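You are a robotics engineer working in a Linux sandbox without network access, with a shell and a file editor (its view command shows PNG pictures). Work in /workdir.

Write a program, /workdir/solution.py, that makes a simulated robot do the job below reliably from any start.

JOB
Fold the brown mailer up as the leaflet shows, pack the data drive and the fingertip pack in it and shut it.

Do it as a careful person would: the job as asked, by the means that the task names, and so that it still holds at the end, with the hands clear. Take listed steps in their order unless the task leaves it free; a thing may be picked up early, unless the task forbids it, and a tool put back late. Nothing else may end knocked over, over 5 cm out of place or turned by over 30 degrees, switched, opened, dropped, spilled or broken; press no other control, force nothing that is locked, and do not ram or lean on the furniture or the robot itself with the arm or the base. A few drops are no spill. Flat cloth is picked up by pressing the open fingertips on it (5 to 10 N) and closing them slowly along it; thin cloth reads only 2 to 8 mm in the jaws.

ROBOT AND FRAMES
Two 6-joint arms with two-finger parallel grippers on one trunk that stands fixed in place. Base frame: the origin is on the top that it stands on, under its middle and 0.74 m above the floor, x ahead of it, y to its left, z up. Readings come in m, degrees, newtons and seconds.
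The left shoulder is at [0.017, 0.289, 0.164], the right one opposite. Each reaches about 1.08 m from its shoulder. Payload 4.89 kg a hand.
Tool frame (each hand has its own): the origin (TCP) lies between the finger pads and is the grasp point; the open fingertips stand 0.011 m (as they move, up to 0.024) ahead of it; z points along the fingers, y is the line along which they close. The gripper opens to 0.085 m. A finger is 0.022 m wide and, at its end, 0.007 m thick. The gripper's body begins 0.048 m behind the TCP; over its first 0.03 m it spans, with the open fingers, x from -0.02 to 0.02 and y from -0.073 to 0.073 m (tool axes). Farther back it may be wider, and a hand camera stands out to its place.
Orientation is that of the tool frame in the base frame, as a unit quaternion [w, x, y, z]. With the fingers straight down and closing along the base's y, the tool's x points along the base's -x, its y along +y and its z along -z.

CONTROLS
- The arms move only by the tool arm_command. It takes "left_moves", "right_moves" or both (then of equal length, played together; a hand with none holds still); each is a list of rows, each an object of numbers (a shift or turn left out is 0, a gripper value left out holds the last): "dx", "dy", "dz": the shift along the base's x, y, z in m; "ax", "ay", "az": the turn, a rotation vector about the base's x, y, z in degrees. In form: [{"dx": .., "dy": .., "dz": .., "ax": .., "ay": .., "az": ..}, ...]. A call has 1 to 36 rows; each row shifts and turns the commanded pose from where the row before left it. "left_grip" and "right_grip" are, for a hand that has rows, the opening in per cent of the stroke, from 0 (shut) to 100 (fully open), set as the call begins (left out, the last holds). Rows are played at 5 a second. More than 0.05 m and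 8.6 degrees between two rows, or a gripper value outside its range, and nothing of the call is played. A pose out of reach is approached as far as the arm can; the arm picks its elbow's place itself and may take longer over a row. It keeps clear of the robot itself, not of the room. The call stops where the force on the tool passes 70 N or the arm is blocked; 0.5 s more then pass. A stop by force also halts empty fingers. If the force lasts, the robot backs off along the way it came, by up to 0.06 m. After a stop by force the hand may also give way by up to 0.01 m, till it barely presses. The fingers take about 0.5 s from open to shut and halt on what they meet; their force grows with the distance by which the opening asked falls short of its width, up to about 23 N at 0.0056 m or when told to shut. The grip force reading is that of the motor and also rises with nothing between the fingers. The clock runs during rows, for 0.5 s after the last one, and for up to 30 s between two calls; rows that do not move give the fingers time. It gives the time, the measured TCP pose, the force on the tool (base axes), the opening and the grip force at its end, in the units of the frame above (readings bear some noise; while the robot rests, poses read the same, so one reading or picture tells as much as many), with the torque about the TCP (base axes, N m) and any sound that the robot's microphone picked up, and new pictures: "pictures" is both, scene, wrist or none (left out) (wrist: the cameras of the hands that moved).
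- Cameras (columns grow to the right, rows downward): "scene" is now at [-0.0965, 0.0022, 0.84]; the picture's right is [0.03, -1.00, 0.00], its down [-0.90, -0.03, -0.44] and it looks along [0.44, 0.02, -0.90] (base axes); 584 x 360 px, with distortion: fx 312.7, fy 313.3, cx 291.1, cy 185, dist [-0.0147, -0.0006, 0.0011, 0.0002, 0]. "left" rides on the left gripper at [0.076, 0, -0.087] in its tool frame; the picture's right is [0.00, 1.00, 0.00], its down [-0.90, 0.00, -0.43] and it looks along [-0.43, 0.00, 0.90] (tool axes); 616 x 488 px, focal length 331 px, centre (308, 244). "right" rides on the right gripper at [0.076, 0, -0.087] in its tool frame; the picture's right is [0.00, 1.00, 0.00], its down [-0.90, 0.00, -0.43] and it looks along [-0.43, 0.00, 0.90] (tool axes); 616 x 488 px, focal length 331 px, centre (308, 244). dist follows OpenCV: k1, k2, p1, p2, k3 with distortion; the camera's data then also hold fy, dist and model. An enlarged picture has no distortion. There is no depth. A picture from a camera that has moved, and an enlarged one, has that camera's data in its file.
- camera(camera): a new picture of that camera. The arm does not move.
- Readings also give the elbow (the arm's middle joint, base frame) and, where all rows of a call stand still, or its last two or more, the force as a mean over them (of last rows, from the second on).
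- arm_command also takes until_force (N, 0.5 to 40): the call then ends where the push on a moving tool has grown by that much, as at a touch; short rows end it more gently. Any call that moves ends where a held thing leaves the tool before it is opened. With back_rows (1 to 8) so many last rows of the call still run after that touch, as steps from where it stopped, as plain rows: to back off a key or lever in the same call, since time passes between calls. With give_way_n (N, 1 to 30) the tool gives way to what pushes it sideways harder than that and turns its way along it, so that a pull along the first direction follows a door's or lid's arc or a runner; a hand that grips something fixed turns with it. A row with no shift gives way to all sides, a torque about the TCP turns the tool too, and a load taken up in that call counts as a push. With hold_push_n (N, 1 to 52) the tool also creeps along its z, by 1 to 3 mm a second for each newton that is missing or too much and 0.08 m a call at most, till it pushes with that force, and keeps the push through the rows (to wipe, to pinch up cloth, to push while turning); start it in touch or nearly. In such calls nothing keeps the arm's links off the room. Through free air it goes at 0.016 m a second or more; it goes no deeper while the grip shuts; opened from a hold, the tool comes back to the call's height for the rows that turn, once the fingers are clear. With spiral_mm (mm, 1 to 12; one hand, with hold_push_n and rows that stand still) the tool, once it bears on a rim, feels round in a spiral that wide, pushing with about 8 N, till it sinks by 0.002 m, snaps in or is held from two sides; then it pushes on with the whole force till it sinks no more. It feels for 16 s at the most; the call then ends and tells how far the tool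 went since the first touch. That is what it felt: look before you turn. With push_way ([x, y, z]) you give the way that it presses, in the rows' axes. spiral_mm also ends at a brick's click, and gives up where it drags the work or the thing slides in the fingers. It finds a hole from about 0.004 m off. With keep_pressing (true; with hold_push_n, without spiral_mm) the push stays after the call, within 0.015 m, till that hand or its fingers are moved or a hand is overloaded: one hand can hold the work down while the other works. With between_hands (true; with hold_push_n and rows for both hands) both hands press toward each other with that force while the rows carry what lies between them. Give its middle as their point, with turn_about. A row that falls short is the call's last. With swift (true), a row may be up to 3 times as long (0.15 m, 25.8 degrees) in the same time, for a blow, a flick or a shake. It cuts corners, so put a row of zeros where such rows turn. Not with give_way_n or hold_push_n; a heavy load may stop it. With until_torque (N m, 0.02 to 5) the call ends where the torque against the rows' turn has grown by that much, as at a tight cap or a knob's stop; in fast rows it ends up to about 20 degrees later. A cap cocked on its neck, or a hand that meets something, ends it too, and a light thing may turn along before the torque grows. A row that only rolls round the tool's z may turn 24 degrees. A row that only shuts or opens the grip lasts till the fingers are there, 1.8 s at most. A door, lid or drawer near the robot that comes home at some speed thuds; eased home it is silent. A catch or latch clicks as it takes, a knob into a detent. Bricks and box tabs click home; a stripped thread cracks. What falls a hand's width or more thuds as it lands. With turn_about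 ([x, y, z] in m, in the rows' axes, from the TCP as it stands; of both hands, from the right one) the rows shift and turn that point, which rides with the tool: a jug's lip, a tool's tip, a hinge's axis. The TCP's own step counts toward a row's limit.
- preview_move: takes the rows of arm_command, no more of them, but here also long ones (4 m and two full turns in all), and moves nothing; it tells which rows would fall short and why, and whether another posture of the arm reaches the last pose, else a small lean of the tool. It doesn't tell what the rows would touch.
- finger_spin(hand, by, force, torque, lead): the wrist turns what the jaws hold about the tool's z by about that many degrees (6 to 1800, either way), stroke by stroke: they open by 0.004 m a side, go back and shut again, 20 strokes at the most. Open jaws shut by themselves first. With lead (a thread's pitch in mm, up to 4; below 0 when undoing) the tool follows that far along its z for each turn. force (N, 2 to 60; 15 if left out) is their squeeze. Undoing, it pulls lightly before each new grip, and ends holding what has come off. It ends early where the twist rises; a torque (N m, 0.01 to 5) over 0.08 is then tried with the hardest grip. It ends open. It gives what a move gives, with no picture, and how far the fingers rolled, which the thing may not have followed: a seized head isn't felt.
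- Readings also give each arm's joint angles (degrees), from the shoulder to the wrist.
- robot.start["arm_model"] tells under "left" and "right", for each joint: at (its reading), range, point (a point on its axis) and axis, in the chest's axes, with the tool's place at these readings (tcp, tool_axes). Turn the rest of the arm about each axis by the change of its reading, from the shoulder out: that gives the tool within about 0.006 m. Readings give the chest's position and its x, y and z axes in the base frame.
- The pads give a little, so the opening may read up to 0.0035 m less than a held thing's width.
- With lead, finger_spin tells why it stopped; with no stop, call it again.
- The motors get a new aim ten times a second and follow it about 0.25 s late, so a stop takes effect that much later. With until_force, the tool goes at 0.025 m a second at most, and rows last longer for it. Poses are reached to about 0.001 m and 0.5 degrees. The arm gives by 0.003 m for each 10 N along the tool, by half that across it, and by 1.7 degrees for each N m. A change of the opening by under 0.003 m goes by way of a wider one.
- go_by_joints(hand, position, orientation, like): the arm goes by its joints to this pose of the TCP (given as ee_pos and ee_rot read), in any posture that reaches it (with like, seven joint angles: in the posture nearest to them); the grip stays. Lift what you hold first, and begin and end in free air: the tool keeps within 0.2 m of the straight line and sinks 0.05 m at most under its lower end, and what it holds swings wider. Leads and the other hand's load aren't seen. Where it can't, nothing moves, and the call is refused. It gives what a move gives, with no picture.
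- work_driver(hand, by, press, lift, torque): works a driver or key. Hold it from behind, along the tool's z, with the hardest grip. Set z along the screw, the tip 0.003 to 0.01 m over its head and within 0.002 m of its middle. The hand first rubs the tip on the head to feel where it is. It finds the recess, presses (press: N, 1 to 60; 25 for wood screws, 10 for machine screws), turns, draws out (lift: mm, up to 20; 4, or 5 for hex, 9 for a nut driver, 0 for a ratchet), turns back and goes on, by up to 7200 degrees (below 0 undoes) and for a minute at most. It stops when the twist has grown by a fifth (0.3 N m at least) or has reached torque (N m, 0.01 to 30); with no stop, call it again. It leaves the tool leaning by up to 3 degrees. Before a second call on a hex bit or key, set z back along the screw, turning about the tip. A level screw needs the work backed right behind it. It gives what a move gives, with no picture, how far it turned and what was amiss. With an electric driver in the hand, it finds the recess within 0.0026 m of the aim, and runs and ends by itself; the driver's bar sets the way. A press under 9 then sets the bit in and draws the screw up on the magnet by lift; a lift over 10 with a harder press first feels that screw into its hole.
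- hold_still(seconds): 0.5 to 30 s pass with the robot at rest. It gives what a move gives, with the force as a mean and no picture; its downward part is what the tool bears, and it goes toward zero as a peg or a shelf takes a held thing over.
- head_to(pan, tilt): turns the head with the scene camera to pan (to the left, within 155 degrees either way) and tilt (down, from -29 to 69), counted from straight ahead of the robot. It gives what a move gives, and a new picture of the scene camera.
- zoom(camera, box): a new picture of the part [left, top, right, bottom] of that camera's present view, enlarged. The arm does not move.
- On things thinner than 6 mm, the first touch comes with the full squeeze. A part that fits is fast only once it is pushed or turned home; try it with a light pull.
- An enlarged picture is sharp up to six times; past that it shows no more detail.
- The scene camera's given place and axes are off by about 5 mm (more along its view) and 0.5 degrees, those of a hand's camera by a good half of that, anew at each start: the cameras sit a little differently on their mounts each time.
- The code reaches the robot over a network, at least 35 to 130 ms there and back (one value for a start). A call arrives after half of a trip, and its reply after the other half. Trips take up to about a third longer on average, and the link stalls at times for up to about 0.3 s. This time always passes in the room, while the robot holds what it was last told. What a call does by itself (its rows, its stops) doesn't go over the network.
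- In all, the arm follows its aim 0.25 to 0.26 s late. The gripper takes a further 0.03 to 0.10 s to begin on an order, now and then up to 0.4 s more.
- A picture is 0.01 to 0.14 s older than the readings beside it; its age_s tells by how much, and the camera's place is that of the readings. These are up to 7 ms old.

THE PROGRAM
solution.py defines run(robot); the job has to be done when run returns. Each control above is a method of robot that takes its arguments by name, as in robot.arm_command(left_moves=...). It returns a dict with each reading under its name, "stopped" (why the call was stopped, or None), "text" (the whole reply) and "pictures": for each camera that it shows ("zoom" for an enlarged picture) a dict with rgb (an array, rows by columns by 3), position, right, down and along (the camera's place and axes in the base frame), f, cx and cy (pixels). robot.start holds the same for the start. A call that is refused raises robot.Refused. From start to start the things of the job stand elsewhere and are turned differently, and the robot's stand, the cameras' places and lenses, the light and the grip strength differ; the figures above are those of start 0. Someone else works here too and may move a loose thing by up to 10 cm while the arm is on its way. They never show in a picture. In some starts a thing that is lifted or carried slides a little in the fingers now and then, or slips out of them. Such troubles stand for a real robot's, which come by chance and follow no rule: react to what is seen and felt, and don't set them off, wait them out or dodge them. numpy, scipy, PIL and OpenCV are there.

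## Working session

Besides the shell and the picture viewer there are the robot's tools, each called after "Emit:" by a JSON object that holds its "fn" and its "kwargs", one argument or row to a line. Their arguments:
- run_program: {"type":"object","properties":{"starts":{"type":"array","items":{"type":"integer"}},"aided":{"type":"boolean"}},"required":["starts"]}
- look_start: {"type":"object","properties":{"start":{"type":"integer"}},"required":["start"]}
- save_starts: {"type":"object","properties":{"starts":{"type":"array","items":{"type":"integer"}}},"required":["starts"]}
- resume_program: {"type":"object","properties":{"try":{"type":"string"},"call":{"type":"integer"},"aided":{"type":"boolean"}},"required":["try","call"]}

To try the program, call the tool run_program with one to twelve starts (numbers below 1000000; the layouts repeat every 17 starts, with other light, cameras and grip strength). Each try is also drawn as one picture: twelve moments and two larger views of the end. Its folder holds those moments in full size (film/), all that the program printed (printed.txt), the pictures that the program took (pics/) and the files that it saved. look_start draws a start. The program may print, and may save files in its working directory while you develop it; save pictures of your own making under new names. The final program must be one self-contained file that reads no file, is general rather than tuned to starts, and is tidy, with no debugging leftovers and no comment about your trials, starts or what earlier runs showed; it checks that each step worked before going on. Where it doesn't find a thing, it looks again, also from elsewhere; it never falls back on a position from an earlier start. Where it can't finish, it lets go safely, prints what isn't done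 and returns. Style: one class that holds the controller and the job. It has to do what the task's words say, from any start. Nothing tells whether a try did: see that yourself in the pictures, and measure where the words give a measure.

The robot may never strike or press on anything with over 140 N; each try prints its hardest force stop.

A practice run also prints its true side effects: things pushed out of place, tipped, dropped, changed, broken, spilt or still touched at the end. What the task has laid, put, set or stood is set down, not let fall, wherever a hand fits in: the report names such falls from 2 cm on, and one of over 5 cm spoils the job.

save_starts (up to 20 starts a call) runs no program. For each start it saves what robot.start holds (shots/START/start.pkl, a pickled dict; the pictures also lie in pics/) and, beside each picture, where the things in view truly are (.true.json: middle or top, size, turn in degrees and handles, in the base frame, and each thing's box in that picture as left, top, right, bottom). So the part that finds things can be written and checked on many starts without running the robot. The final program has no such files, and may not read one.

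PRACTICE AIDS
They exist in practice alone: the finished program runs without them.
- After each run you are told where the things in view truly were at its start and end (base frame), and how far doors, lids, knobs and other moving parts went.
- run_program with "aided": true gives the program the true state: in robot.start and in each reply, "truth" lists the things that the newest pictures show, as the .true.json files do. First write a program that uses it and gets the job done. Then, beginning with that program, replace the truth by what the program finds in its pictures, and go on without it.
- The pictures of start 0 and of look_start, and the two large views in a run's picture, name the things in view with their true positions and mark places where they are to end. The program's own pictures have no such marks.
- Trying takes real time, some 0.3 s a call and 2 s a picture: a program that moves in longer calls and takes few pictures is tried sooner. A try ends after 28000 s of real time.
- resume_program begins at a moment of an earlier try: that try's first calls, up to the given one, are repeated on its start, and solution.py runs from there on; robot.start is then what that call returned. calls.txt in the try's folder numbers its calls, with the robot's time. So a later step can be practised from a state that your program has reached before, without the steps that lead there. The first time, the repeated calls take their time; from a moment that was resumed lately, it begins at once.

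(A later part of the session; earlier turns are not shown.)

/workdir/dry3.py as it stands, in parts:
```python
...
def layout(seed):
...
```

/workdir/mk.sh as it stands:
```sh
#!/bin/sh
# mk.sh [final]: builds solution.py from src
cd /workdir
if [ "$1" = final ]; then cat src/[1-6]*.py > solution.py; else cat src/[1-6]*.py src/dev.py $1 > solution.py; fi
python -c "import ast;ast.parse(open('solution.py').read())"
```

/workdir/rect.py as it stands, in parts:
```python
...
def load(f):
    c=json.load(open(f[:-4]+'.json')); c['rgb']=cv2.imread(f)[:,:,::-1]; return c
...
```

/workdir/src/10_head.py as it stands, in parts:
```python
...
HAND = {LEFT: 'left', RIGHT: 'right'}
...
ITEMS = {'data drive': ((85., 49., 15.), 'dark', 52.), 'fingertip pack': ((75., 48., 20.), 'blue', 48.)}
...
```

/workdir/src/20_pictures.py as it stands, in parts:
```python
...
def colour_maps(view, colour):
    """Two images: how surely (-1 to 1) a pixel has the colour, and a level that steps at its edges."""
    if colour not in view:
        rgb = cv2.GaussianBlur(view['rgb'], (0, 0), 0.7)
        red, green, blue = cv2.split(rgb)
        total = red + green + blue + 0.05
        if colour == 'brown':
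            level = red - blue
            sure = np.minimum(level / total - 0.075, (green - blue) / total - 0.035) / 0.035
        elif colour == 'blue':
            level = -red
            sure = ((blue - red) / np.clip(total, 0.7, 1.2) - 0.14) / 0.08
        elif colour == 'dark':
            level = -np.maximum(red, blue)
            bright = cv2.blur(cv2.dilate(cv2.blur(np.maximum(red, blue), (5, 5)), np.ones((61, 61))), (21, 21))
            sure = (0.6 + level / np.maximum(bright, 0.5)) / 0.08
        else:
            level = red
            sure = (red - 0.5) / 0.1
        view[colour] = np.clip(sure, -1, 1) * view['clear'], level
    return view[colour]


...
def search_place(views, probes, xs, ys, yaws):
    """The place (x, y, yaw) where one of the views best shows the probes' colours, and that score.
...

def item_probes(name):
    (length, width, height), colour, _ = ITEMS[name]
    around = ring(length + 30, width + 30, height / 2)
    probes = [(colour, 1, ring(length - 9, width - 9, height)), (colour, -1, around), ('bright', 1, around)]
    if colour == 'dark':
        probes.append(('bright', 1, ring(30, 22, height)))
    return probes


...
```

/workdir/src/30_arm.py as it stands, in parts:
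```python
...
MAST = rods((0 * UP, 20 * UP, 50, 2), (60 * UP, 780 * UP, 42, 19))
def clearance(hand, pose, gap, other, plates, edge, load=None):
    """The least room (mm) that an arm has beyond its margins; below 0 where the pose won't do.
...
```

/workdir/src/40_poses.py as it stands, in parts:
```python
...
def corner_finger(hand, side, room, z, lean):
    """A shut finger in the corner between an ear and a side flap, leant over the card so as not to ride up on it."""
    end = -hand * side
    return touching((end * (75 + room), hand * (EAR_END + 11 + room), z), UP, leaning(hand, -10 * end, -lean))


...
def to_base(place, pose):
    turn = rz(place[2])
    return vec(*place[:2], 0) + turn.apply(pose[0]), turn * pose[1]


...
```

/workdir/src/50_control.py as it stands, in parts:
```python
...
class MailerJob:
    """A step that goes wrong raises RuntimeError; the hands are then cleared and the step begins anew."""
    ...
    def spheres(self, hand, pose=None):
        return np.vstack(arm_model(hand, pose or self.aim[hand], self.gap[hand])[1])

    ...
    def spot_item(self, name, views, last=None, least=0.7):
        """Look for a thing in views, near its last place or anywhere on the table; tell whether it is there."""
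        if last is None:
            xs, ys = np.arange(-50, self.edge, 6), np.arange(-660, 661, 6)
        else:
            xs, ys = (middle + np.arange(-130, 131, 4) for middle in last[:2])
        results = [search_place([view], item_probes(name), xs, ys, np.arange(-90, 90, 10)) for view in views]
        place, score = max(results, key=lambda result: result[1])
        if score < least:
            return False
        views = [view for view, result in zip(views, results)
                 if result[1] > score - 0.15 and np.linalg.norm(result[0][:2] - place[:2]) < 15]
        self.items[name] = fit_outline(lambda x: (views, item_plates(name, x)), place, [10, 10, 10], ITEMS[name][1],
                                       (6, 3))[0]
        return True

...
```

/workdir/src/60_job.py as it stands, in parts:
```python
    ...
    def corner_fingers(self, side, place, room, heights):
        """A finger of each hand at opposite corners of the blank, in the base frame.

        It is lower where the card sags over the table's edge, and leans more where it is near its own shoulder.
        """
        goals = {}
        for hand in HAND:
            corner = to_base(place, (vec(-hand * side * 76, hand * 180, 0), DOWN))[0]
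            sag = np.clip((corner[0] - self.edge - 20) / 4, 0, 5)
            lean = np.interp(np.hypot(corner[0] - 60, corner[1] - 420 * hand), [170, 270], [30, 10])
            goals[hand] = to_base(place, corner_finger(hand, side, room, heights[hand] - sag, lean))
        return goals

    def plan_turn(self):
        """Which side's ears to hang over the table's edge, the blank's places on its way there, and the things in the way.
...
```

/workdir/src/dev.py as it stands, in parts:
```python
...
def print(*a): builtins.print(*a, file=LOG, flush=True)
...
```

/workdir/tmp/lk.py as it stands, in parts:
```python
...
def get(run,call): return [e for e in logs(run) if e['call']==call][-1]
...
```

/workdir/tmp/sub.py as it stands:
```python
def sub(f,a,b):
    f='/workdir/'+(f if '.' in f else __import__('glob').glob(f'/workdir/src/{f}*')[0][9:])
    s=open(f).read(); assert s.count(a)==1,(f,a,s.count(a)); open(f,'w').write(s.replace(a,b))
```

```bash
cd /workdir; cat > tmp/cg.py <<'E'
exec(open('dry3.py').read().split("if __name__")[0])
for seed in map(int,sys.argv[1:]):
    j=layout(seed); print(seed,j.edge,j.place,*j.items.values())
    for side in (1,-1):
        f=j.corner_fingers(side,j.place,6,dict.fromkeys(HAND,5))
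        print(' side',side,[(HAND[h],f[h][0].round(),round(np.hypot(f[h][0][0]-60,f[h][0][1]-420*h)),round(clearance(h,f[h],0,j.spheres(-h,f[-h]),[],j.edge))) for h in HAND])
    print(' plan',[x if i!=1 else (len(x),x[-1]) for i,x in enumerate(MailerJob.plan_turn(j))])
E
python tmp/cg.py 6 58 59; (FAST=1 python dry3.py 6 7; python dry3.py 58 60) | cut -c1-700
```

```text
6 ok 388 [ 246. -180.   -8.] [ 290. -538.   63.] [ 123.  186. -136.]  cpu 40  
58 BAD 388 [ 219. -169.  -17.] [ 278. -569.  -18.] [  92.  171. -177.] side -1 y 0 n75 way []; d:R(25, 180, 0, 0)t0->[289. -35.   0.]; MOVED to [278. -33. -10.] in square_up; f:L(25, 0, 0, 0)t180->[289.  35.   0.] cpu 26 {'fold_end_walls:542/turn_blank:518': ["right own ('sh', 'knuck')"], 'turn_blank:520/fingers_to:516': ['right elbow', "right own ('sh', 'cam')", "right own ('sh', 'knuck')"], 'turn_blank:521/fingers_to:516': ['right elbow', "right own ('sh', 'cam')"], 'turn_blank:522/fingers_to:516': ['right elbow', "right own ('sh', 'cam')"], 'fold_end_walls:542/turn_blank:526': ['right elbow']} 
59 BAD 388 [222. 154.  -7.] [  87. -124. -178.] [ 168.  540. -143.] side 1 y -90 n73 way ['d']; d:R(25, 180, 0, 0)t0->[ 300. -405.   25.]; d:R(25, 180, 0, 0)t0->[289. -35.   0.]; f:L(25, 180, 0, 0)t180->[289.  35.   0.]; MOVED to [295.  38.  -5.] in fold_wing cpu 27 {'fold_end_walls:542/turn_blank:518': ["left own ('sh', 'knuck')"], 'turn_blank:520/fingers_to:516': ['left elbow', "left own ('sh', 'knuck')"], 'turn_blank:521/fingers_to:516': ['left elbow', "left own ('base', 'w1')"], 'turn_blank:522/fingers_to:516': ['left elbow'], 'fold_end_walls:542/turn_blank:526': ['left elbow']} Traceback (most recent call last):
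  File "/workdir/tmp/cg.py", line 1, in <module>
    exec(open('dry3.py').read().split("if __name__")[0])
    ~~~~^^^^^^^^^^^^^^^^^^^^^^^^^^^^^^^^^^^^^^^^^^^^^^^^
  File "<string>", line 2
    exec(open('dry2.py').read().split("
                                      ^
SyntaxError: unterminated string literal (detected at line 2)
```

```bash
cd /workdir; sed -i '1s/.*/exec(open("dry3.py").read().rsplit("if __name__",1)[0])/' tmp/cg.py; python tmp/cg.py 6 58 59
```

```text
6 388 [ 246. -180.   -8.] [ 290. -538.   63.] [ 123.  186. -136.]
 side 1 [('left', array([193.,   9.,  31.]), 432, 37), ('right', array([ 299., -366.,   32.]), 245, -100)]
 side -1 [('left', array([346., -12.,  31.]), 518, 37), ('right', array([ 147., -341.,   32.]), 117, -100)]
 plan [-1, (70, array([325.,   0.,  90.])), []]
58 388 [ 219. -169.  -17.] [ 278. -569.  -18.] [  92.  171. -177.]
 side 1 [('left', array([200.,  26.,  31.]), 418, 37), ('right', array([ 241., -358.,   32.]), 191, -100)]
 side -1 [('left', array([347., -20.,  31.]), 525, 37), ('right', array([  93., -310.,   32.]), 115, -100)]
 plan [-1, (75, array([325.,   0.,  90.])), []]
59 388 [222. 154.  -7.] [  87. -124. -178.] [ 168.  540. -143.]
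 side 1 [('left', array([167., 335.,  32.]), 137, -100), ('right', array([275., -35.,  31.]), 441, 37)]
 side -1 [('left', array([321., 322.,  31.]), 279, -100), ('right', array([122., -15.,  31.]), 410, 22)]
 plan [1, (73, array([325., -90., -90.])), ['data drive']]
```

```bash
cd /workdir; cp -r src src_045pre; python - <<'E'
exec(open('tmp/sub.py').read())
sub('60','''            lean = np.interp(np.hypot(corner[0] - 60, corner[1] - 420 * hand), [170, 270], [30, 10])
            goals[hand] = to_base(place, corner_finger(hand, side, room, heights[hand] - sag, lean))
''','''            least = np.interp(np.hypot(corner[0] - 60, corner[1] - 420 * hand), [170, 270], [30, 10])
            for lean in np.arange(least, 38, 2):
                goals[hand] = to_base(place, corner_finger(hand, side, room, heights[hand] - sag, lean))
                if clearance(hand, goals[hand], 0, MAST[-1:], [], self.edge) > 0:
                    break
''')
E
python tmp/cg.py 6 58 59; (FAST= python dry3.py 6 7 & python dry3.py 58 60; wait) | cut -c1-700
```

```text
6 388 [ 246. -180.   -8.] [ 290. -538.   63.] [ 123.  186. -136.]
 side 1 [('left', array([193.,   9.,  31.]), 432, 37), ('right', array([ 300., -360.,   32.]), 247, 44)]
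 side -1 [('left', array([346., -12.,  31.]), 518, 37), ('right', array([ 147., -339.,   32.]), 119, -100)]
 plan [1, (53, array([325., -90., -90.])), ['fingertip pack']]
58 388 [ 219. -169.  -17.] [ 278. -569.  -18.] [  92.  171. -177.]
 side 1 [('left', array([200.,  26.,  31.]), 418, 37), ('right', array([ 242., -355.,   32.]), 193, 43)]
 side -1 [('left', array([347., -20.,  31.]), 525, 37), ('right', array([  94., -308.,   32.]), 117, -100)]
 plan [1, (50, array([325., -90., -90.])), ['fingertip pack']]
59 388 [222. 154.  -7.] [  87. -124. -178.] [ 168.  540. -143.]
 side 1 [('left', array([166., 332.,  32.]), 138, -100), ('right', array([275., -35.,  31.]), 441, 37)]
 side -1 [('left', array([321., 316.,  32.]), 281, 43), ('right', array([122., -15.,  31.]), 410, 22)]
 plan [-1, (60, array([325.,  90.,  90.])), ['data drive']]
6 ok 388 [ 246. -180.   -8.] [ 290. -538.   63.] [ 123.  186. -136.]  cpu 31  
58 ok 388 [ 219. -169.  -17.] [ 278. -569.  -18.] [  92.  171. -177.]  cpu 31  
59 ok 388 [222. 154.  -7.] [  87. -124. -178.] [ 168.  540. -143.]  cpu 29  
```

```bash
cd /workdir; (FAST=1 python dry2.py 0 1 2 3 4 5 6 7 8 > tmp/d_a.txt 2>&1 & FAST=1 python dry2.py 9 10 11 12 13 14 15 16 > tmp/d_b.txt 2>&1; wait); cat tmp/d_a.txt tmp/d_b.txt | sed -E 's/ +/ /g; s/\. / /g; s/\.\]/]/g' | cut -c1-330; grep -h "turn " runs/04[34]*/log.txt | grep -v turn_blank | cut -c1-100
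```

```text
0 438 [309 -43 25] side -1 y 30 n43 way []; d:R(30, 180, 0, 0)t0->[339 -35 0]; f:L(25, 180, 0, 0)t0->[339 35 0] 232 calls 585s cpu 10 
 wall [(33, 'shut_lid'), (52, 'tuck_in'), (83, 'fold_wing'), (84, 'pack')]
1 438 [269 108 -14] side 1 y -30 n57 way []; f:L(45, 0, 0, 0)t180->[300 405 0]; d:R(25, 180, 0, 0)t0->[339 -35 0]; f:L(25, 180, 0, 0)t0->[339 35 0] 248 calls 615s cpu 10 
 wall [(33, 'shut_lid'), (52, 'tuck_in'), (78, 'fold_end_walls'), (83, 'fold_wing')]
2 438 [ 278 -135 -26] side -1 y 30 n78 way []; d:R(25, 180, 0, 0)t0->[339 -35 0]; f:L(25, 180, 0, 0)t180->[339 35 0] 236 calls 597s cpu 10 
 wall [(33, 'shut_lid'), (52, 'tuck_in'), (73, 'fold_end_walls'), (83, 'fold_wing')]
3 338 [184 -84 -10] side 1 y -90 n48 way []; d:R(25, 180, 0, 0)t0->[239 -35 0]; f:L(25, 0, 0, 0)t180->[239 35 0] 231 calls 580s cpu 11 
 wall [(78, 'shut_lid')]
4 438 [297 178 -30] side 1 y -30 n57 way []; d:R(10, 0, 0, 0)t0->[ 300 -405 0]; d:R(25, 180, 0, 0)t0->[339 -35 0]; f:L(25, 180, 0, 0)t180->[339 35 0] 248 calls 622s cpu 14 
 wall [(31, 'relocate'), (31, 'transfer'), (33, 'shut_lid'), (52, 'tuck_in'), (83, 'fold_wing')]
5 388 [227 51 18] side -1 y 90 n47 way []; d:R(30, 180, 0, 0)t0->[289 -35 0]; f:L(30, 180, 0, 0)t180->[289 35 0] 232 calls 592s cpu 12 
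 wall [(53, 'shut_lid'), (73, 'tuck_in')]
6 388 [261 -47 -20] side 1 y -90 n42 way []; d:R(25, 180, 0, 0)t180->[289 -35 0]; f:L(40, 180, -16, 0)t0->[289 35 0] 232 calls 595s cpu 19 
 wall [(53, 'shut_lid'), (67, 'transfer'), (73, 'tuck_in')]
7 388 [250 56 12] side -1 y 90 n46 way []; d:R(25, 180, 0, 0)t180->[ 300 -405 0]; d:R(25, 180, 0, 0)t0->[289 -35 0]; f:L(25, 180, 0, 0)t0->[289 35 0] 248 calls 625s cpu 84 
 wall [(53, 'shut_lid'), (73, 'tuck_in'), (77, 'transfer')]
8 388 [213 -11 -18] side -1 y 30 n64 way []; d:R(48, 0, 18, 0)t180->[ 300 -405 0]; d:R(25, 180, 0, 0)t0->[289 -35 0]; f:L(25, 180, 0, 0)t180->[289 35 0] 249 calls 623s cpu 11 
 wall [(53, 'shut_lid'), (73, 'tuck_in'), (82, 'fold_end_walls')]
9 438 [278 -25 -11] side -1 y 30 n60 way []; f:L(35, 0, 18, 0)t180->[300 405 0]; d:R(25, 180, 0, 0)t0->[339 -35 0]; f:L(25, 180, 0, 0)t0->[339 35 0] 248 calls 614s cpu 12 
 wall [(33, 'shut_lid'), (52, 'tuck_in'), (77, 'fold_end_walls'), (83, 'fold_wing')]
10 388 [240 -12 -8] side 1 y -90 n52 way ['f']; f:L(25, 0, 0, 0)t180->[300 405 0]; d:R(25, 180, 0, 0)t180->[289 -35 0]; f:L(25, 180, 0, 0)t0->[289 35 0] 247 calls 614s cpu 11 
 wall [(53, 'shut_lid'), (73, 'tuck_in')]
11 338 [170 -1 -11] side -1 y 60 n63 slide way []; f:L(25, 180, 0, 0)t180->[276 405 0]; d:R(25, 0, 0, 0)t180->[239 -35 0]; f:L(25, 180, 0, 0)t0->[239 35 0] 248 calls 617s cpu 67 
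 wall [(78, 'shut_lid')]
12 438 [277 -54 10] side 1 y -30 n58 way []; d:L(55, 0, 0, 0)t0aside[ 600 -200 400]->[ 300 -405 25]; f:L(48, 0, 18, 0)t0->[300 405 0]; d:R(25, 180, 0, 0)t0->[339 -35 0]; f:L(25, 180, 0, 0)t0->[339 35 0] 262 calls 645s cpu 13 
 wall [(33, 'shut_lid'), (52, 'tuck_in'), (83, 'fold_wing')]
13 388 [251 -4 -20] side 1 y -90 n47 way []; d:R(45, 0, 0, 0)t0->[ 300 -405 0]; d:R(25, 180, 0, 0)t0->[289 -35 0]; f:L(25, 180, 0, 0)t0->[289 35 0] 246 calls 614s cpu 13 
 wall [(53, 'shut_lid'), (73, 'tuck_in')]
14 388 [258 24 16] side -1 y 90 n46 way []; d:R(25, 180, 0, 0)t0->[289 -35 0]; f:L(25, 180, 0, 0)t180->[289 35 0] 230 calls 573s cpu 10 
 wall [(53, 'shut_lid'), (73, 'tuck_in')]
15 438 [281 9 28] side -1 y 30 n41 way []; d:R(25, 180, 0, 0)t0->[339 -35 0]; f:L(35, 180, -8, 0)t0->[339 35 0] 232 calls 585s cpu 10 
 wall [(33, 'shut_lid'), (52, 'tuck_in'), (66, 'transfer'), (76, 'pack'), (83, 'fold_wing')]
16 388 [255 -44 12] side -1 y 30 n49 way []; d:R(25, 180, 0, 0)t0->[289 -35 0]; f:L(25, 180, 0, 0)t0->[289 35 0] 233 calls 590s cpu 12 
 wall [(53, 'shut_lid'), (73, 'tuck_in')]
#13 25s turn (1, array([325., -90., -90.]), [])
#29 60s turn (-1, array([325.,  90.,  90.]), [])
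#13 25s turn (-1, array([324.,  30.,  90.]), [])
#13 22s turn (1, array([325., -90., -90.]), ['fingertip pack'])
#13 24s turn (1, array([325., -90., -90.]), [])
#13 21s turn (-1, array([325.,  90.,  90.]), [])
#13 23s turn (-1, array([375.,  30.,  90.]), [])
#13 25s turn (-1, array([374.,  30.,  90.]), [])
#13 26s turn (-1, array([325.,  30.,  90.]), [])
#13 28s turn (-1, array([376.,  30.,  90.]), [])
#13 25s turn (1, array([376., -30., -90.]), [])
#25 54s turn (1, array([374., -30., -90.]), [])
#13 22s turn (-1, array([325.,  90.,  90.]), [])
#13 29s turn (-1, array([376.,   0.,  90.]), [])
#61 109s turn (-1, array([376.,  30.,  90.]), [])
#13 25s turn (1, array([275., -90., -90.]), ['fingertip pack'])
#13 24s turn (1, array([374., -30., -90.]), [])
```

```bash
cd /workdir; cat > tmp/nolabel.py <<'E'
import glob,pickle,sys
for f in sorted(glob.glob('src/[1-4]*.py')): exec(compile(open(f).read(),f,'exec'))
np.set_printoptions(precision=0,suppress=True,linewidth=200)
def dec(v):
    v=dict(v); v['rgb']=cv2.imdecode(v['rgb'],1).astype(np.float32)/180; v['clear']=cv2.imdecode(v['clear'],0).astype(np.float32); return v
for run in sorted(glob.glob('runs/04[34]_*')):
    logs=pickle.load(open(run+'/looks.pkl','rb')); out=[]
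    for L in logs:
        if L['kind']=='item' and L['name']=='data drive' and L['near'] is None:
            t=L['truth'].get('data drive'); 
            if not t: continue
            tp=np.array(t['centre'][:2])*1000
            for v in map(dec,L['views']):
                pr=item_probes('data drive')[:3]
                xs=np.arange(-50,430,6); ys=np.arange(-660,661,6)
                a=search_place([v],pr,xs,ys,np.arange(-90,90,10))
                ys2=ys[np.abs(ys-tp[1])>50]
                b=search_place([v],pr,xs,ys2,np.arange(-90,90,10))
                out.append(f"{v['camera'][0]} {a[1]:.2f}{'' if np.linalg.norm(a[0][:2]-tp)<15 else '!'} / {b[1]:.2f}{b[0][:2] if b[1]>0.6 else ''}")
            break
    print(run[5:],*out,sep=' | ')
E
python tmp/nolabel.py
```

```text
043_start40 | l 0.55! / 0.55 | r 0.59 / 0.41 | s 0.70 / 0.54
043_start41 | l 0.49! / 0.49 | r 0.45! / 0.45 | s 0.58! / 0.58
043_start42 | l 0.42! / 0.42 | r 0.89 / 0.33 | s 0.62 / 0.46
043_start44 | l 0.41! / 0.41 | r 0.97 / 0.46 | s 0.95 / 0.51
043_start47 | l 0.43! / 0.43 | r 0.93 / 0.33 | s 0.57 / 0.51
043_start48 | l 0.61! / 0.61[ 418. -144.] | r 0.97 / 0.31 | s 0.95 / 0.54
043_start49 | l 0.46! / 0.46 | r 0.96 / 0.36 | s 0.84 / 0.53
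043_start53 | l 0.42! / 0.42 | r 0.49 / 0.37 | s 0.76 / 0.51
044_start50 | l 0.54! / 0.54 | r 0.91 / 0.52 | s 0.99 / 0.53
044_start51 | l 0.36! / 0.36 | r 0.71 / 0.55 | s 0.94 / 0.52
044_start52 | l 0.33! / 0.35 | r 0.94 / 0.34 | s 1.00 / 0.51
044_start55 | l 0.36! / 0.36 | r 0.66 / 0.29 | s 1.00 / 0.56
044_start56 | l 0.39! / 0.39 | r 1.00 / 0.39 | s 0.84 / 0.54
044_start60 | l 0.40! / 0.40 | r 0.70 / 0.36 | s 0.96 / 0.51
044_start62 | l 0.46! / 0.46 | r 1.00 / 0.36 | s 0.90 / 0.57
044_start63 | l 0.37! / 0.37 | r 0.74 / 0.48 | s 0.56! / 0.56
```

```bash
cd /workdir; python - <<'E'
exec(open('tmp/sub.py').read())
sub('20','''def item_probes(name):
    (length, width, height), colour, _ = ITEMS[name]''','''def item_probes(name, face_up):
    """A thing's colour with the bright table round it. The dark thing has a bright label on its face."""
    (length, width, height), colour, _ = ITEMS[name]''')
sub('20',"    if colour == 'dark':\n        probes.append","    if colour == 'dark' and face_up:\n        probes.append")
sub('50','''        results = [search_place([view], item_probes(name), xs, ys, np.arange(-90, 90, 10)) for view in views]
        place, score = max(results, key=lambda result: result[1])
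        if score < least:
            return False
''','''        for face_up, needed in ((True, least), (False, max(least, 0.75))):
            probes = item_probes(name, face_up)
            results = [search_place([view], probes, xs, ys, np.arange(-90, 90, 10)) for view in views]
            place, score = max(results, key=lambda result: result[1])
            if score >= needed:
                break
        else:
            return False
''')
E
./mk.sh
```

```text
(no output)
```

Emit:
{"fn": "run_program", "kwargs": {
  "starts": [114,109,110,106,113,103,111,112],
  "aided": true
}}

```text
start 114: the program ran to its end; ended at 840 s after 400 calls; force stops 0; side effects: none; picture: runs/045_start114/film.png
truly, at the start (base frame, m): brown mailer middle [0.277, -0.054, 0.002], turned 100.0 degrees; data drive middle [0.153, -0.307, 0.008], turned -16.0 degrees; brown mailer inside top [0.273, -0.055, 0.003], turned 100.0 degrees; fingertip pack middle [0.187, 0.296, 0.01], turned 29.0 degrees; brown mailer right front ear middle [0.348, 0.096, 0.002], turned to -0.0 degrees (shut 90.0, open 0.0); brown mailer front wall middle [0.374, -0.036, 0.002], turned to 0.0 degrees (shut 90.0, open 0.0); brown mailer right wall top middle [0.246, 0.118, 0.002], turned to 0.0 degrees (shut 90.0, open 0.0); brown mailer right outer wall middle [0.252, 0.084, 0.002], turned to 0.0 degrees (shut 90.0, open 0.0); brown mailer right inner wall middle [0.24, 0.152, 0.002], turned to 0.0 degrees (shut 90.0, open 0.0)
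truly, at the end (base frame, m): brown mailer middle [0.356, 0.001, 0.002], turned 90.0 degrees; brown mailer right wall top middle [0.356, 0.106, 0.064], turned to 92.3 degrees (shut 90.0, open 0.0); brown mailer left wall top middle [0.357, -0.105, 0.064], turned to 92.6 degrees (shut 90.0, open 0.0); brown mailer right outer wall middle [0.356, 0.109, 0.033], turned to 89.6 degrees (shut 90.0, open 0.0); brown mailer left outer wall middle [0.357, -0.108, 0.033], turned to 89.6 degrees (shut 90.0, open 0.0); brown mailer right lid wing middle [0.357, 0.096, 0.039], turned to 93.0 degrees (shut 90.0, open 0.0); brown mailer left lid wing middle [0.357, -0.096, 0.039], turned to 91.6 degrees (shut 90.0, open 0.0); brown mailer right inner wall middle [0.356, 0.102, 0.033], turned to 87.1 degrees (shut 90.0, open 0.0); brown mailer left inner wall middle [0.357, -0.101, 0.033], turned to 86.7 degrees (shut 90.0, open 0.0); brown mailer lid middle [0.356, 0.001, 0.063], turned to 90.2 degrees (shut 90.0, open 0.0); brown mailer tuck flap middle [0.42, 0.001, 0.033], turned to 89.4 degrees (shut 90.0, open 0.0); brown mailer front wall middle [0.424, 0.001, 0.033], turned to 88.3 degrees (shut 90.0, open 0.0); brown mailer back wall middle [0.291, 0.0, 0.033], turned to 91.2 degrees (shut 90.0, open 0.0)
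truly, parts that move: brown mailer right front ear turns from 90 (shut) to 0 (open) degrees: -0 at the start, -2.9 to 153.8 on the way, 89.6 at the end; brown mailer front wall turns from 90 (shut) to 0 (open) degrees: 0 at the start, 0 to 134.8 on the way, 88.3 at the end; brown mailer right wall top turns from 90 (shut) to 0 (open) degrees: 0 at the start, 0 to 99.4 on the way, 92.3 at the end; brown mailer right outer wall turns from 90 (shut) to 0 (open) degrees: 0 at the start, -3.5 to 90.4 on the way, 89.6 at the end; brown mailer right inner wall turns from 90 (shut) to 0 (open) degrees: 0 at the start, 0 to 108.9 on the way, 87.1 at the end; brown mailer left front ear turns from 90 (shut) to 0 (open) degrees: -0 at the start, -0.6 to 146.9 on the way, 89.6 at the end; brown mailer left outer wall turns from 90 (shut) to 0 (open) degrees: 0 at the start, -0.5 to 90.4 on the way, 89.6 at the end; brown mailer left wall top turns from 90 (shut) to 0 (open) degrees: 0 at the start, 0 to 98.7 on the way, 92.6 at the end

start 109: the program ran to its end; ended at 847 s after 367 calls; force stops 0; side effects: none; picture: runs/045_start109/film.png
truly, at the start (base frame, m): brown mailer middle [0.25, 0.056, 0.002], turned 102.0 degrees; data drive middle [0.082, -0.269, 0.008], turned -84.0 degrees; brown mailer inside top [0.246, 0.055, 0.003], turned 102.0 degrees; fingertip pack middle [0.288, 0.357, 0.01], turned -80.0 degrees; brown mailer left front ear middle [0.373, -0.056, 0.002], turned to -0.0 degrees (shut 90.0, open 0.0); brown mailer right front ear middle [0.317, 0.208, 0.002], turned to -0.0 degrees (shut 90.0, open 0.0); brown mailer front wall middle [0.346, 0.076, 0.002], turned to 0.0 degrees (shut 90.0, open 0.0); brown mailer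 left inner wall middle [0.294, -0.148, 0.002], turned to 0.0 degrees (shut 90.0, open 0.0); brown mailer left wall top middle [0.286, -0.115, 0.002], turned to 0.0 degrees (shut 90.0, open 0.0); brown mailer left outer wall middle [0.279, -0.081, 0.002], turned to 0.0 degrees (shut 90.0, open 0.0); brown mailer right inner wall middle [0.207, 0.261, 0.002], turned to 0.0 degrees (shut 90.0, open 0.0); brown mailer right wall top middle [0.214, 0.227, 0.002], turned to 0.0 degrees (shut 90.0, open 0.0); brown mailer right outer wall middle [0.221, 0.193, 0.002], turned to 0.0 degrees (shut 90.0, open 0.0)
truly, at the end (base frame, m): brown mailer middle [0.314, 0.003, 0.002], turned 90.0 degrees; brown mailer right wall top middle [0.313, 0.109, 0.064], turned to 94.5 degrees (shut 90.0, open 0.0); brown mailer left wall top middle [0.314, -0.102, 0.064], turned to 92.8 degrees (shut 90.0, open 0.0); brown mailer right outer wall middle [0.313, 0.112, 0.033], turned to 89.6 degrees (shut 90.0, open 0.0); brown mailer left outer wall middle [0.314, -0.105, 0.033], turned to 89.6 degrees (shut 90.0, open 0.0); brown mailer right lid wing middle [0.314, 0.099, 0.039], turned to 92.4 degrees (shut 90.0, open 0.0); brown mailer right inner wall middle [0.313, 0.105, 0.033], turned to 84.9 degrees (shut 90.0, open 0.0); brown mailer left lid wing middle [0.315, -0.092, 0.039], turned to 93.3 degrees (shut 90.0, open 0.0); brown mailer left inner wall middle [0.314, -0.098, 0.033], turned to 86.6 degrees (shut 90.0, open 0.0); brown mailer lid middle [0.313, 0.003, 0.063], turned to 90.4 degrees (shut 90.0, open 0.0); brown mailer front wall middle [0.381, 0.004, 0.033], turned to 88.4 degrees (shut 90.0, open 0.0); brown mailer tuck flap middle [0.378, 0.004, 0.033], turned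 to 89.2 degrees (shut 90.0, open 0.0); brown mailer back wall middle [0.248, 0.003, 0.033], turned to 91.2 degrees (shut 90.0, open 0.0)
truly, parts that move: brown mailer left front ear turns from 90 (shut) to 0 (open) degrees: -0 at the start, -6.2 to 150.5 on the way, 89.6 at the end; brown mailer right front ear turns from 90 (shut) to 0 (open) degrees: -0 at the start, -0.3 to 151.8 on the way, 89.6 at the end; brown mailer front wall turns from 90 (shut) to 0 (open) degrees: 0 at the start, -0.1 to 134.5 on the way, 88.4 at the end; brown mailer left inner wall turns from 90 (shut) to 0 (open) degrees: 0 at the start, 0 to 108.2 on the way, 86.6 at the end; brown mailer left wall top turns from 90 (shut) to 0 (open) degrees: 0 at the start, -0.1 to 98.1 on the way, 92.8 at the end; brown mailer left outer wall turns from 90 (shut) to 0 (open) degrees: 0 at the start, -2.6 to 90.4 on the way, 89.6 at the end; brown mailer right inner wall turns from 90 (shut) to 0 (open) degrees: 0 at the start, 0 to 105.5 on the way, 84.9 at the end; brown mailer right wall top turns from 90 (shut) to 0 (open) degrees: 0 at the start, 0 to 98.8 on the way, 94.5 at the end

start 110: the program ran to its end; ended at 1218 s after 516 calls; force stops 0; side effects: none; picture: runs/045_start110/film.png
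truly, at the start (base frame, m): brown mailer middle [0.213, -0.011, 0.002], turned 72.0 degrees; data drive middle [0.203, -0.366, 0.008], turned -79.0 degrees; brown mailer inside top [0.209, -0.01, 0.003], turned 72.0 degrees; fingertip pack middle [0.166, 0.289, 0.01], turned 148.0 degrees; piece of cord middle [-0.016, -0.584, 0.003]
truly, at the end (base frame, m): brown mailer middle [0.303, -0.002, 0.002], turned 140.0 degrees; data drive middle [0.3, -0.405, 0.008], turned 180.0 degrees; brown mailer inside top [0.3, -0.005, 0.003], turned 140.0 degrees; fingertip pack middle [0.166, 0.289, 0.01], turned 148.0 degrees; brown mailer left lid wing middle [0.34, -0.144, 0.13], turned to 1.3 degrees (shut 90.0, open 0.0); brown mailer left wall top middle [0.415, -0.097, 0.054], turned to 42.0 degrees (shut 90.0, open 0.0); brown mailer left inner wall middle [0.392, -0.077, 0.067], turned to 68.4 degrees (shut 90.0, open 0.0); brown mailer tuck flap middle [0.24, -0.076, 0.22], turned to -0.0 degrees (shut 90.0, open 0.0); brown mailer left back ear middle [0.359, -0.104, 0.036], turned to 82.3 degrees (shut 90.0, open 0.0); brown mailer left outer wall middle [0.4, -0.084, 0.026], turned to 51.5 degrees (shut 90.0, open 0.0); brown mailer right front ear middle [0.247, 0.141, 0.031], turned to 0.5 degrees (shut 90.0, open 0.0); brown mailer lid middle [0.248, -0.066, 0.128], turned to 0.2 degrees (shut 90.0, open 0.0); brown mailer front wall middle [0.35, 0.055, 0.032], turned to 76.4 degrees (shut 90.0, open 0.0); brown mailer left front ear middle [0.413, -0.036, 0.038], turned to 87.3 degrees (shut 90.0, open 0.0); brown mailer back wall middle [0.257, -0.056, 0.033], turned to 81.7 degrees (shut 90.0, open 0.0); brown mailer right outer wall middle [0.196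, 0.089, 0.002], turned to 0.3 degrees (shut 90.0, open 0.0)
truly, parts that move: brown mailer right front ear turns from 90 (shut) to 0 (open) degrees: -0 at the start, -0 to 0.5 on the way, 0.5 at the end; brown mailer right inner wall turns from 90 (shut) to 0 (open) degrees: 0 at the start, 0 to 1.2 on the way, 0.9 at the end; brown mailer right wall top turns from 90 (shut) to 0 (open) degrees: 0 at the start, 0 to 9.4 on the way, 0.8 at the end; brown mailer left front ear turns from 90 (shut) to 0 (open) degrees: -0 at the start, -6.5 to 149.4 on the way, 87.3 at the end; brown mailer right outer wall turns from 90 (shut) to 0 (open) degrees: 0 at the start, -0.7 to 2.2 on the way, 0.3 at the end; brown mailer front wall turns from 90 (shut) to 0 (open) degrees: 0 at the start, 0 to 133.9 on the way, 76.4 at the end; brown mailer left outer wall turns from 90 (shut) to 0 (open) degrees: 0 at the start, -2.2 to 90.4 on the way, 51.5 at the end; brown mailer right back ear turns from 90 (shut) to 0 (open) degrees: 0 at the start, -27.8 to 0 on the way, -11.7 at the end

start 106: the program ran to its end; ended at 782 s after 350 calls; force stops 0; side effects: none; picture: runs/045_start106/film.png
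truly, at the start (base frame, m): brown mailer middle [0.297, 0.178, 0.002], turned 60.0 degrees; data drive middle [0.06, -0.16, 0.008], turned 110.0 degrees; brown mailer inside top [0.293, 0.18, 0.003], turned 60.0 degrees; fingertip pack middle [0.237, 0.571, 0.01], turned -157.0 degrees; brown mailer front wall middle [0.381, 0.129, 0.002], turned to 0.0 degrees (shut 90.0, open 0.0); brown mailer left front ear middle [0.313, 0.013, 0.002], turned to -0.0 degrees (shut 90.0, open 0.0); brown mailer right front ear middle [0.448, 0.246, 0.002], turned to -0.0 degrees (shut 90.0, open 0.0)
truly, at the end (base frame, m): brown mailer middle [0.365, 0.002, 0.002], turned 90.0 degrees; brown mailer right wall top middle [0.366, 0.107, 0.065], turned to 90.7 degrees (shut 90.0, open 0.0); brown mailer left wall top middle [0.365, -0.104, 0.065], turned to 89.9 degrees (shut 90.0, open 0.0); brown mailer right outer wall middle [0.366, 0.11, 0.033], turned to 89.6 degrees (shut 90.0, open 0.0); brown mailer left outer wall middle [0.365, -0.107, 0.033], turned to 89.6 degrees (shut 90.0, open 0.0); brown mailer right lid wing middle [0.367, 0.097, 0.04], turned to 92.6 degrees (shut 90.0, open 0.0); brown mailer right inner wall middle [0.366, 0.103, 0.033], turned to 88.6 degrees (shut 90.0, open 0.0); brown mailer left lid wing middle [0.366, -0.095, 0.04], turned to 91.1 degrees (shut 90.0, open 0.0); brown mailer left inner wall middle [0.365, -0.1, 0.034], turned to 89.5 degrees (shut 90.0, open 0.0); brown mailer lid middle [0.365, 0.002, 0.064], turned to 89.6 degrees (shut 90.0, open 0.0); brown mailer tuck flap middle [0.43, 0.002, 0.034], turned to 90.0 degrees (shut 90.0, open 0.0); brown mailer front wall middle [0.433, 0.002, 0.033], turned to 88.4 degrees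 (shut 90.0, open 0.0); brown mailer back wall middle [0.3, 0.002, 0.033], turned to 91.2 degrees (shut 90.0, open 0.0)
truly, parts that move: brown mailer front wall turns from 90 (shut) to 0 (open) degrees: 0 at the start, 0 to 133.8 on the way, 88.4 at the end; brown mailer left front ear turns from 90 (shut) to 0 (open) degrees: -0 at the start, -0 to 151.5 on the way, 89.6 at the end; brown mailer right front ear turns from 90 (shut) to 0 (open) degrees: -0 at the start, -5.7 to 152.3 on the way, 89.6 at the end; brown mailer right outer wall turns from 90 (shut) to 0 (open) degrees: 0 at the start, -3.7 to 90.4 on the way, 89.6 at the end; brown mailer right wall top turns from 90 (shut) to 0 (open) degrees: 0 at the start, 0 to 99.1 on the way, 90.7 at the end; brown mailer left outer wall turns from 90 (shut) to 0 (open) degrees: 0 at the start, -0.4 to 90.4 on the way, 89.6 at the end; brown mailer back wall turns from 90 (shut) to 0 (open) degrees: -0 at the start, -0.3 to 149.5 on the way, 91.2 at the end; brown mailer right inner wall turns from 90 (shut) to 0 (open) degrees: 0 at the start, 0 to 109.4 on the way, 88.6 at the end

start 113: the program ran to its end; ended at 743 s after 343 calls; force stops 0; side effects: none; picture: runs/045_start113/film.png
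truly, at the start (base frame, m): brown mailer middle [0.17, -0.001, 0.002], turned 79.0 degrees; data drive middle [0.241, -0.348, 0.008], turned 160.0 degrees; brown mailer inside top [0.166, 0.0, 0.003], turned 79.0 degrees; fingertip pack middle [0.04, 0.245, 0.01], turned 109.0 degrees
truly, at the end (base frame, m): brown mailer middle [0.269, 0.003, 0.002], turned 89.0 degrees; brown mailer right wall top middle [0.271, 0.108, 0.064], turned to 93.7 degrees (shut 90.0, open 0.0); brown mailer left wall top middle [0.268, -0.102, 0.064], turned to 91.2 degrees (shut 90.0, open 0.0); brown mailer right outer wall middle [0.271, 0.112, 0.033], turned to 89.6 degrees (shut 90.0, open 0.0); brown mailer left outer wall middle [0.268, -0.105, 0.033], turned to 89.6 degrees (shut 90.0, open 0.0); brown mailer right lid wing middle [0.271, 0.099, 0.039], turned to 92.2 degrees (shut 90.0, open 0.0); brown mailer right inner wall middle [0.27, 0.104, 0.033], turned to 85.7 degrees (shut 90.0, open 0.0); brown mailer left lid wing middle [0.269, -0.093, 0.039], turned to 93.3 degrees (shut 90.0, open 0.0); brown mailer left inner wall middle [0.268, -0.098, 0.033], turned to 88.2 degrees (shut 90.0, open 0.0); brown mailer front wall middle [0.337, 0.002, 0.033], turned to 88.2 degrees (shut 90.0, open 0.0); brown mailer tuck flap middle [0.333, 0.002, 0.033], turned to 89.5 degrees (shut 90.0, open 0.0); brown mailer lid middle [0.269, 0.003, 0.063], turned to 90.1 degrees (shut 90.0, open 0.0)
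truly, parts that move: brown mailer right front ear turns from 90 (shut) to 0 (open) degrees: -0 at the start, -1.4 to 153 on the way, 89.6 at the end; brown mailer left front ear turns from 90 (shut) to 0 (open) degrees: -0 at the start, -3.5 to 148.8 on the way, 89.6 at the end; brown mailer front wall turns from 90 (shut) to 0 (open) degrees: 0 at the start, 0 to 135.5 on the way, 88.2 at the end; brown mailer right wall top turns from 90 (shut) to 0 (open) degrees: 0 at the start, 0 to 98.8 on the way, 93.7 at the end; brown mailer right inner wall turns from 90 (shut) to 0 (open) degrees: 0 at the start, 0 to 107.1 on the way, 85.7 at the end; brown mailer right outer wall turns from 90 (shut) to 0 (open) degrees: 0 at the start, -1.5 to 90.4 on the way, 89.6 at the end; brown mailer left outer wall turns from 90 (shut) to 0 (open) degrees: 0 at the start, -2.5 to 90.4 on the way, 89.6 at the end; brown mailer left wall top turns from 90 (shut) to 0 (open) degrees: 0 at the start, -0.1 to 98.2 on the way, 91.2 at the end

start 103: the program ran to its end; ended at 750 s after 349 calls; force stops 0; side effects: none; picture: runs/045_start103/film.png
truly, at the start (base frame, m): brown mailer middle [0.269, 0.108, 0.002], turned 76.0 degrees; data drive middle [0.294, -0.283, 0.008], turned 77.0 degrees; brown mailer inside top [0.265, 0.109, 0.003], turned 76.0 degrees; fingertip pack middle [0.216, 0.434, 0.01], turned -118.0 degrees; brown mailer front wall middle [0.364, 0.084, 0.002], turned to 0.0 degrees (shut 90.0, open 0.0); brown mailer left front ear middle [0.33, -0.046, 0.002], turned to -0.0 degrees (shut 90.0, open 0.0); brown mailer right front ear middle [0.396, 0.215, 0.002], turned to -0.0 degrees (shut 90.0, open 0.0); brown mailer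 left outer wall middle [0.235, -0.027, 0.002], turned to 0.0 degrees (shut 90.0, open 0.0); brown mailer left wall top middle [0.226, -0.061, 0.002], turned to 0.0 degrees (shut 90.0, open 0.0); brown mailer left inner wall middle [0.218, -0.094, 0.002], turned to 0.0 degrees (shut 90.0, open 0.0)
truly, at the end (base frame, m): brown mailer middle [0.351, -0.004, 0.002], turned 88.0 degrees; brown mailer left wall top middle [0.348, -0.109, 0.064], turned to 93.0 degrees (shut 90.0, open 0.0); brown mailer right wall top middle [0.355, 0.101, 0.065], turned to 89.9 degrees (shut 90.0, open 0.0); brown mailer left outer wall middle [0.348, -0.112, 0.033], turned to 89.6 degrees (shut 90.0, open 0.0); brown mailer right outer wall middle [0.355, 0.105, 0.033], turned to 89.6 degrees (shut 90.0, open 0.0); brown mailer left lid wing middle [0.349, -0.099, 0.04], turned to 94.0 degrees (shut 90.0, open 0.0); brown mailer left inner wall middle [0.348, -0.105, 0.033], turned to 86.3 degrees (shut 90.0, open 0.0); brown mailer right lid wing middle [0.356, 0.092, 0.04], turned to 92.8 degrees (shut 90.0, open 0.0); brown mailer right inner wall middle [0.355, 0.097, 0.034], turned to 89.5 degrees (shut 90.0, open 0.0); brown mailer lid middle [0.351, -0.004, 0.063], turned to 89.8 degrees (shut 90.0, open 0.0); brown mailer tuck flap middle [0.415, -0.006, 0.034], turned to 89.8 degrees (shut 90.0, open 0.0); brown mailer front wall middle [0.419, -0.006, 0.033], turned to 89.0 degrees (shut 90.0, open 0.0); brown mailer back wall middle [0.286, -0.002, 0.033], turned to 91.2 degrees (shut 90.0, open 0.0)
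truly, parts that move: brown mailer front wall turns from 90 (shut) to 0 (open) degrees: 0 at the start, -1.3 to 134 on the way, 89 at the end; brown mailer left front ear turns from 90 (shut) to 0 (open) degrees: -0 at the start, -0 to 155 on the way, 89.6 at the end; brown mailer right front ear turns from 90 (shut) to 0 (open) degrees: -0 at the start, -5.5 to 152.8 on the way, 89.6 at the end; brown mailer left outer wall turns from 90 (shut) to 0 (open) degrees: 0 at the start, 0 to 90.4 on the way, 89.6 at the end; brown mailer left wall top turns from 90 (shut) to 0 (open) degrees: 0 at the start, 0 to 98.6 on the way, 93 at the end; brown mailer left inner wall turns from 90 (shut) to 0 (open) degrees: 0 at the start, 0 to 109.6 on the way, 86.3 at the end; brown mailer right outer wall turns from 90 (shut) to 0 (open) degrees: 0 at the start, -2.4 to 90.4 on the way, 89.6 at the end; brown mailer right wall top turns from 90 (shut) to 0 (open) degrees: 0 at the start, 0 to 99.5 on the way, 89.9 at the end

start 111: the program ran to its end; ended at 765 s after 355 calls; force stops 0; side effects: none; picture: runs/045_start111/film.png
truly, at the start (base frame, m): brown mailer middle [0.278, -0.025, 0.002], turned 79.0 degrees; brown mailer inside top [0.274, -0.024, 0.003], turned 79.0 degrees; fingertip pack middle [0.127, 0.248, 0.01], turned -178.0 degrees; brown mailer right front ear middle [0.398, 0.09, 0.002], turned to -0.0 degrees (shut 90.0, open 0.0); brown mailer right inner wall middle [0.316, 0.181, 0.002], turned to 0.0 degrees (shut 90.0, open 0.0); brown mailer right wall top middle [0.31, 0.147, 0.002], turned to 0.0 degrees (shut 90.0, open 0.0); brown mailer right outer wall middle [0.304, 0.113, 0.002], turned to 0.0 degrees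 (shut 90.0, open 0.0); brown mailer front wall middle [0.374, -0.043, 0.002], turned to 0.0 degrees (shut 90.0, open 0.0)
truly, at the end (base frame, m): brown mailer middle [0.374, -0.001, 0.002], turned 89.0 degrees; brown mailer right wall top middle [0.377, 0.104, 0.065], turned to 88.1 degrees (shut 90.0, open 0.0); brown mailer left wall top middle [0.372, -0.106, 0.064], turned to 93.4 degrees (shut 90.0, open 0.0); brown mailer right outer wall middle [0.377, 0.107, 0.033], turned to 89.6 degrees (shut 90.0, open 0.0); brown mailer left outer wall middle [0.372, -0.11, 0.033], turned to 89.6 degrees (shut 90.0, open 0.0); brown mailer right inner wall middle [0.376, 0.1, 0.034], turned to 91.3 degrees (shut 90.0, open 0.0); brown mailer left lid wing middle [0.373, -0.097, 0.039], turned to 92.3 degrees (shut 90.0, open 0.0); brown mailer right lid wing middle [0.377, 0.095, 0.039], turned to 92.1 degrees (shut 90.0, open 0.0); brown mailer left inner wall middle [0.373, -0.102, 0.033], turned to 85.9 degrees (shut 90.0, open 0.0); brown mailer lid middle [0.374, -0.001, 0.062], turned to 90.8 degrees (shut 90.0, open 0.0); brown mailer front wall middle [0.442, -0.002, 0.033], turned to 88.4 degrees (shut 90.0, open 0.0); brown mailer tuck flap middle [0.438, -0.002, 0.032], turned to 88.8 degrees (shut 90.0, open 0.0); brown mailer back wall middle [0.309, 0.0, 0.033], turned to 91.2 degrees (shut 90.0, open 0.0)
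truly, parts that move: brown mailer right front ear turns from 90 (shut) to 0 (open) degrees: -0 at the start, -0 to 154.5 on the way, 89.6 at the end; brown mailer right inner wall turns from 90 (shut) to 0 (open) degrees: 0 at the start, 0 to 106.2 on the way, 91.3 at the end; brown mailer right wall top turns from 90 (shut) to 0 (open) degrees: 0 at the start, 0 to 98.7 on the way, 88.1 at the end; brown mailer right outer wall turns from 90 (shut) to 0 (open) degrees: 0 at the start, -0.2 to 90.4 on the way, 89.6 at the end; brown mailer front wall turns from 90 (shut) to 0 (open) degrees: 0 at the start, -1 to 134.3 on the way, 88.4 at the end; brown mailer left front ear turns from 90 (shut) to 0 (open) degrees: -0 at the start, -5.1 to 150.6 on the way, 89.6 at the end; brown mailer left outer wall turns from 90 (shut) to 0 (open) degrees: 0 at the start, -3.2 to 90.4 on the way, 89.6 at the end; brown mailer left wall top turns from 90 (shut) to 0 (open) degrees: 0 at the start, -0.1 to 98 on the way, 93.4 at the end

start 112: the program ran to its end; ended at 716 s after 341 calls; force stops 0; side effects: none; picture: runs/045_start112/film.png
truly, at the start (base frame, m): brown mailer middle [0.24, -0.012, 0.002], turned 82.0 degrees; data drive middle [0.251, -0.317, 0.008], turned -144.0 degrees; brown mailer inside top [0.236, -0.012, 0.003], turned 82.0 degrees; fingertip pack middle [0.199, 0.273, 0.01], turned -169.0 degrees; brown mailer right front ear middle [0.355, 0.107, 0.002], turned to -0.0 degrees (shut 90.0, open 0.0); brown mailer left front ear middle [0.317, -0.16, 0.002], turned to -0.0 degrees (shut 90.0, open 0.0); brown mailer right inner wall middle [0.27, 0.195, 0.002], turned to 0.0 degrees (shut 90.0, open 0.0); brown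 mailer right wall top middle [0.265, 0.161, 0.002], turned to 0.0 degrees (shut 90.0, open 0.0); brown mailer front wall middle [0.337, -0.026, 0.002], turned to 0.0 degrees (shut 90.0, open 0.0); brown mailer right outer wall middle [0.26, 0.126, 0.002], turned to 0.0 degrees (shut 90.0, open 0.0); brown mailer left inner wall middle [0.21, -0.219, 0.002], turned to 0.0 degrees (shut 90.0, open 0.0); brown mailer left wall top middle [0.215, -0.185, 0.002], turned to 0.0 degrees (shut 90.0, open 0.0); brown mailer left outer wall middle [0.22, -0.151, 0.002], turned to 0.0 degrees (shut 90.0, open 0.0)
truly, at the end (base frame, m): brown mailer middle [0.313, 0.0, 0.002], turned 90.0 degrees; brown mailer right wall top middle [0.313, 0.105, 0.064], turned to 92.5 degrees (shut 90.0, open 0.0); brown mailer left wall top middle [0.314, -0.105, 0.064], turned to 94.3 degrees (shut 90.0, open 0.0); brown mailer right outer wall middle [0.313, 0.109, 0.033], turned to 89.6 degrees (shut 90.0, open 0.0); brown mailer left outer wall middle [0.314, -0.108, 0.033], turned to 89.6 degrees (shut 90.0, open 0.0); brown mailer right lid wing middle [0.314, 0.096, 0.039], turned to 92.6 degrees (shut 90.0, open 0.0); brown mailer right inner wall middle [0.313, 0.102, 0.033], turned to 86.9 degrees (shut 90.0, open 0.0); brown mailer left lid wing middle [0.315, -0.096, 0.039], turned to 91.4 degrees (shut 90.0, open 0.0); brown mailer left inner wall middle [0.314, -0.101, 0.033], turned to 85.0 degrees (shut 90.0, open 0.0); brown mailer lid middle [0.313, 0.0, 0.063], turned to 90.5 degrees (shut 90.0, open 0.0); brown mailer front wall middle [0.381, 0.001, 0.033], turned to 88.7 degrees (shut 90.0, open 0.0); brown mailer tuck flap middle [0.377, 0.0, 0.032], turned to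 89.1 degrees (shut 90.0, open 0.0); brown mailer back wall middle [0.248, 0.0, 0.033], turned to 91.2 degrees (shut 90.0, open 0.0)
truly, parts that move: brown mailer right front ear turns from 90 (shut) to 0 (open) degrees: -0 at the start, -4.6 to 148.9 on the way, 89.6 at the end; brown mailer left front ear turns from 90 (shut) to 0 (open) degrees: -0 at the start, -0 to 152.2 on the way, 89.6 at the end; brown mailer right inner wall turns from 90 (shut) to 0 (open) degrees: 0 at the start, 0 to 108.6 on the way, 86.9 at the end; brown mailer right wall top turns from 90 (shut) to 0 (open) degrees: 0 at the start, -0.1 to 98.2 on the way, 92.5 at the end; brown mailer front wall turns from 90 (shut) to 0 (open) degrees: 0 at the start, -0.1 to 134.4 on the way, 88.7 at the end; brown mailer right outer wall turns from 90 (shut) to 0 (open) degrees: 0 at the start, -2.2 to 90.4 on the way, 89.6 at the end; brown mailer left inner wall turns from 90 (shut) to 0 (open) degrees: 0 at the start, 0 to 108.2 on the way, 85 at the end; brown mailer left wall top turns from 90 (shut) to 0 (open) degrees: 0 at the start, 0 to 98 on the way, 94.3 at the end
```

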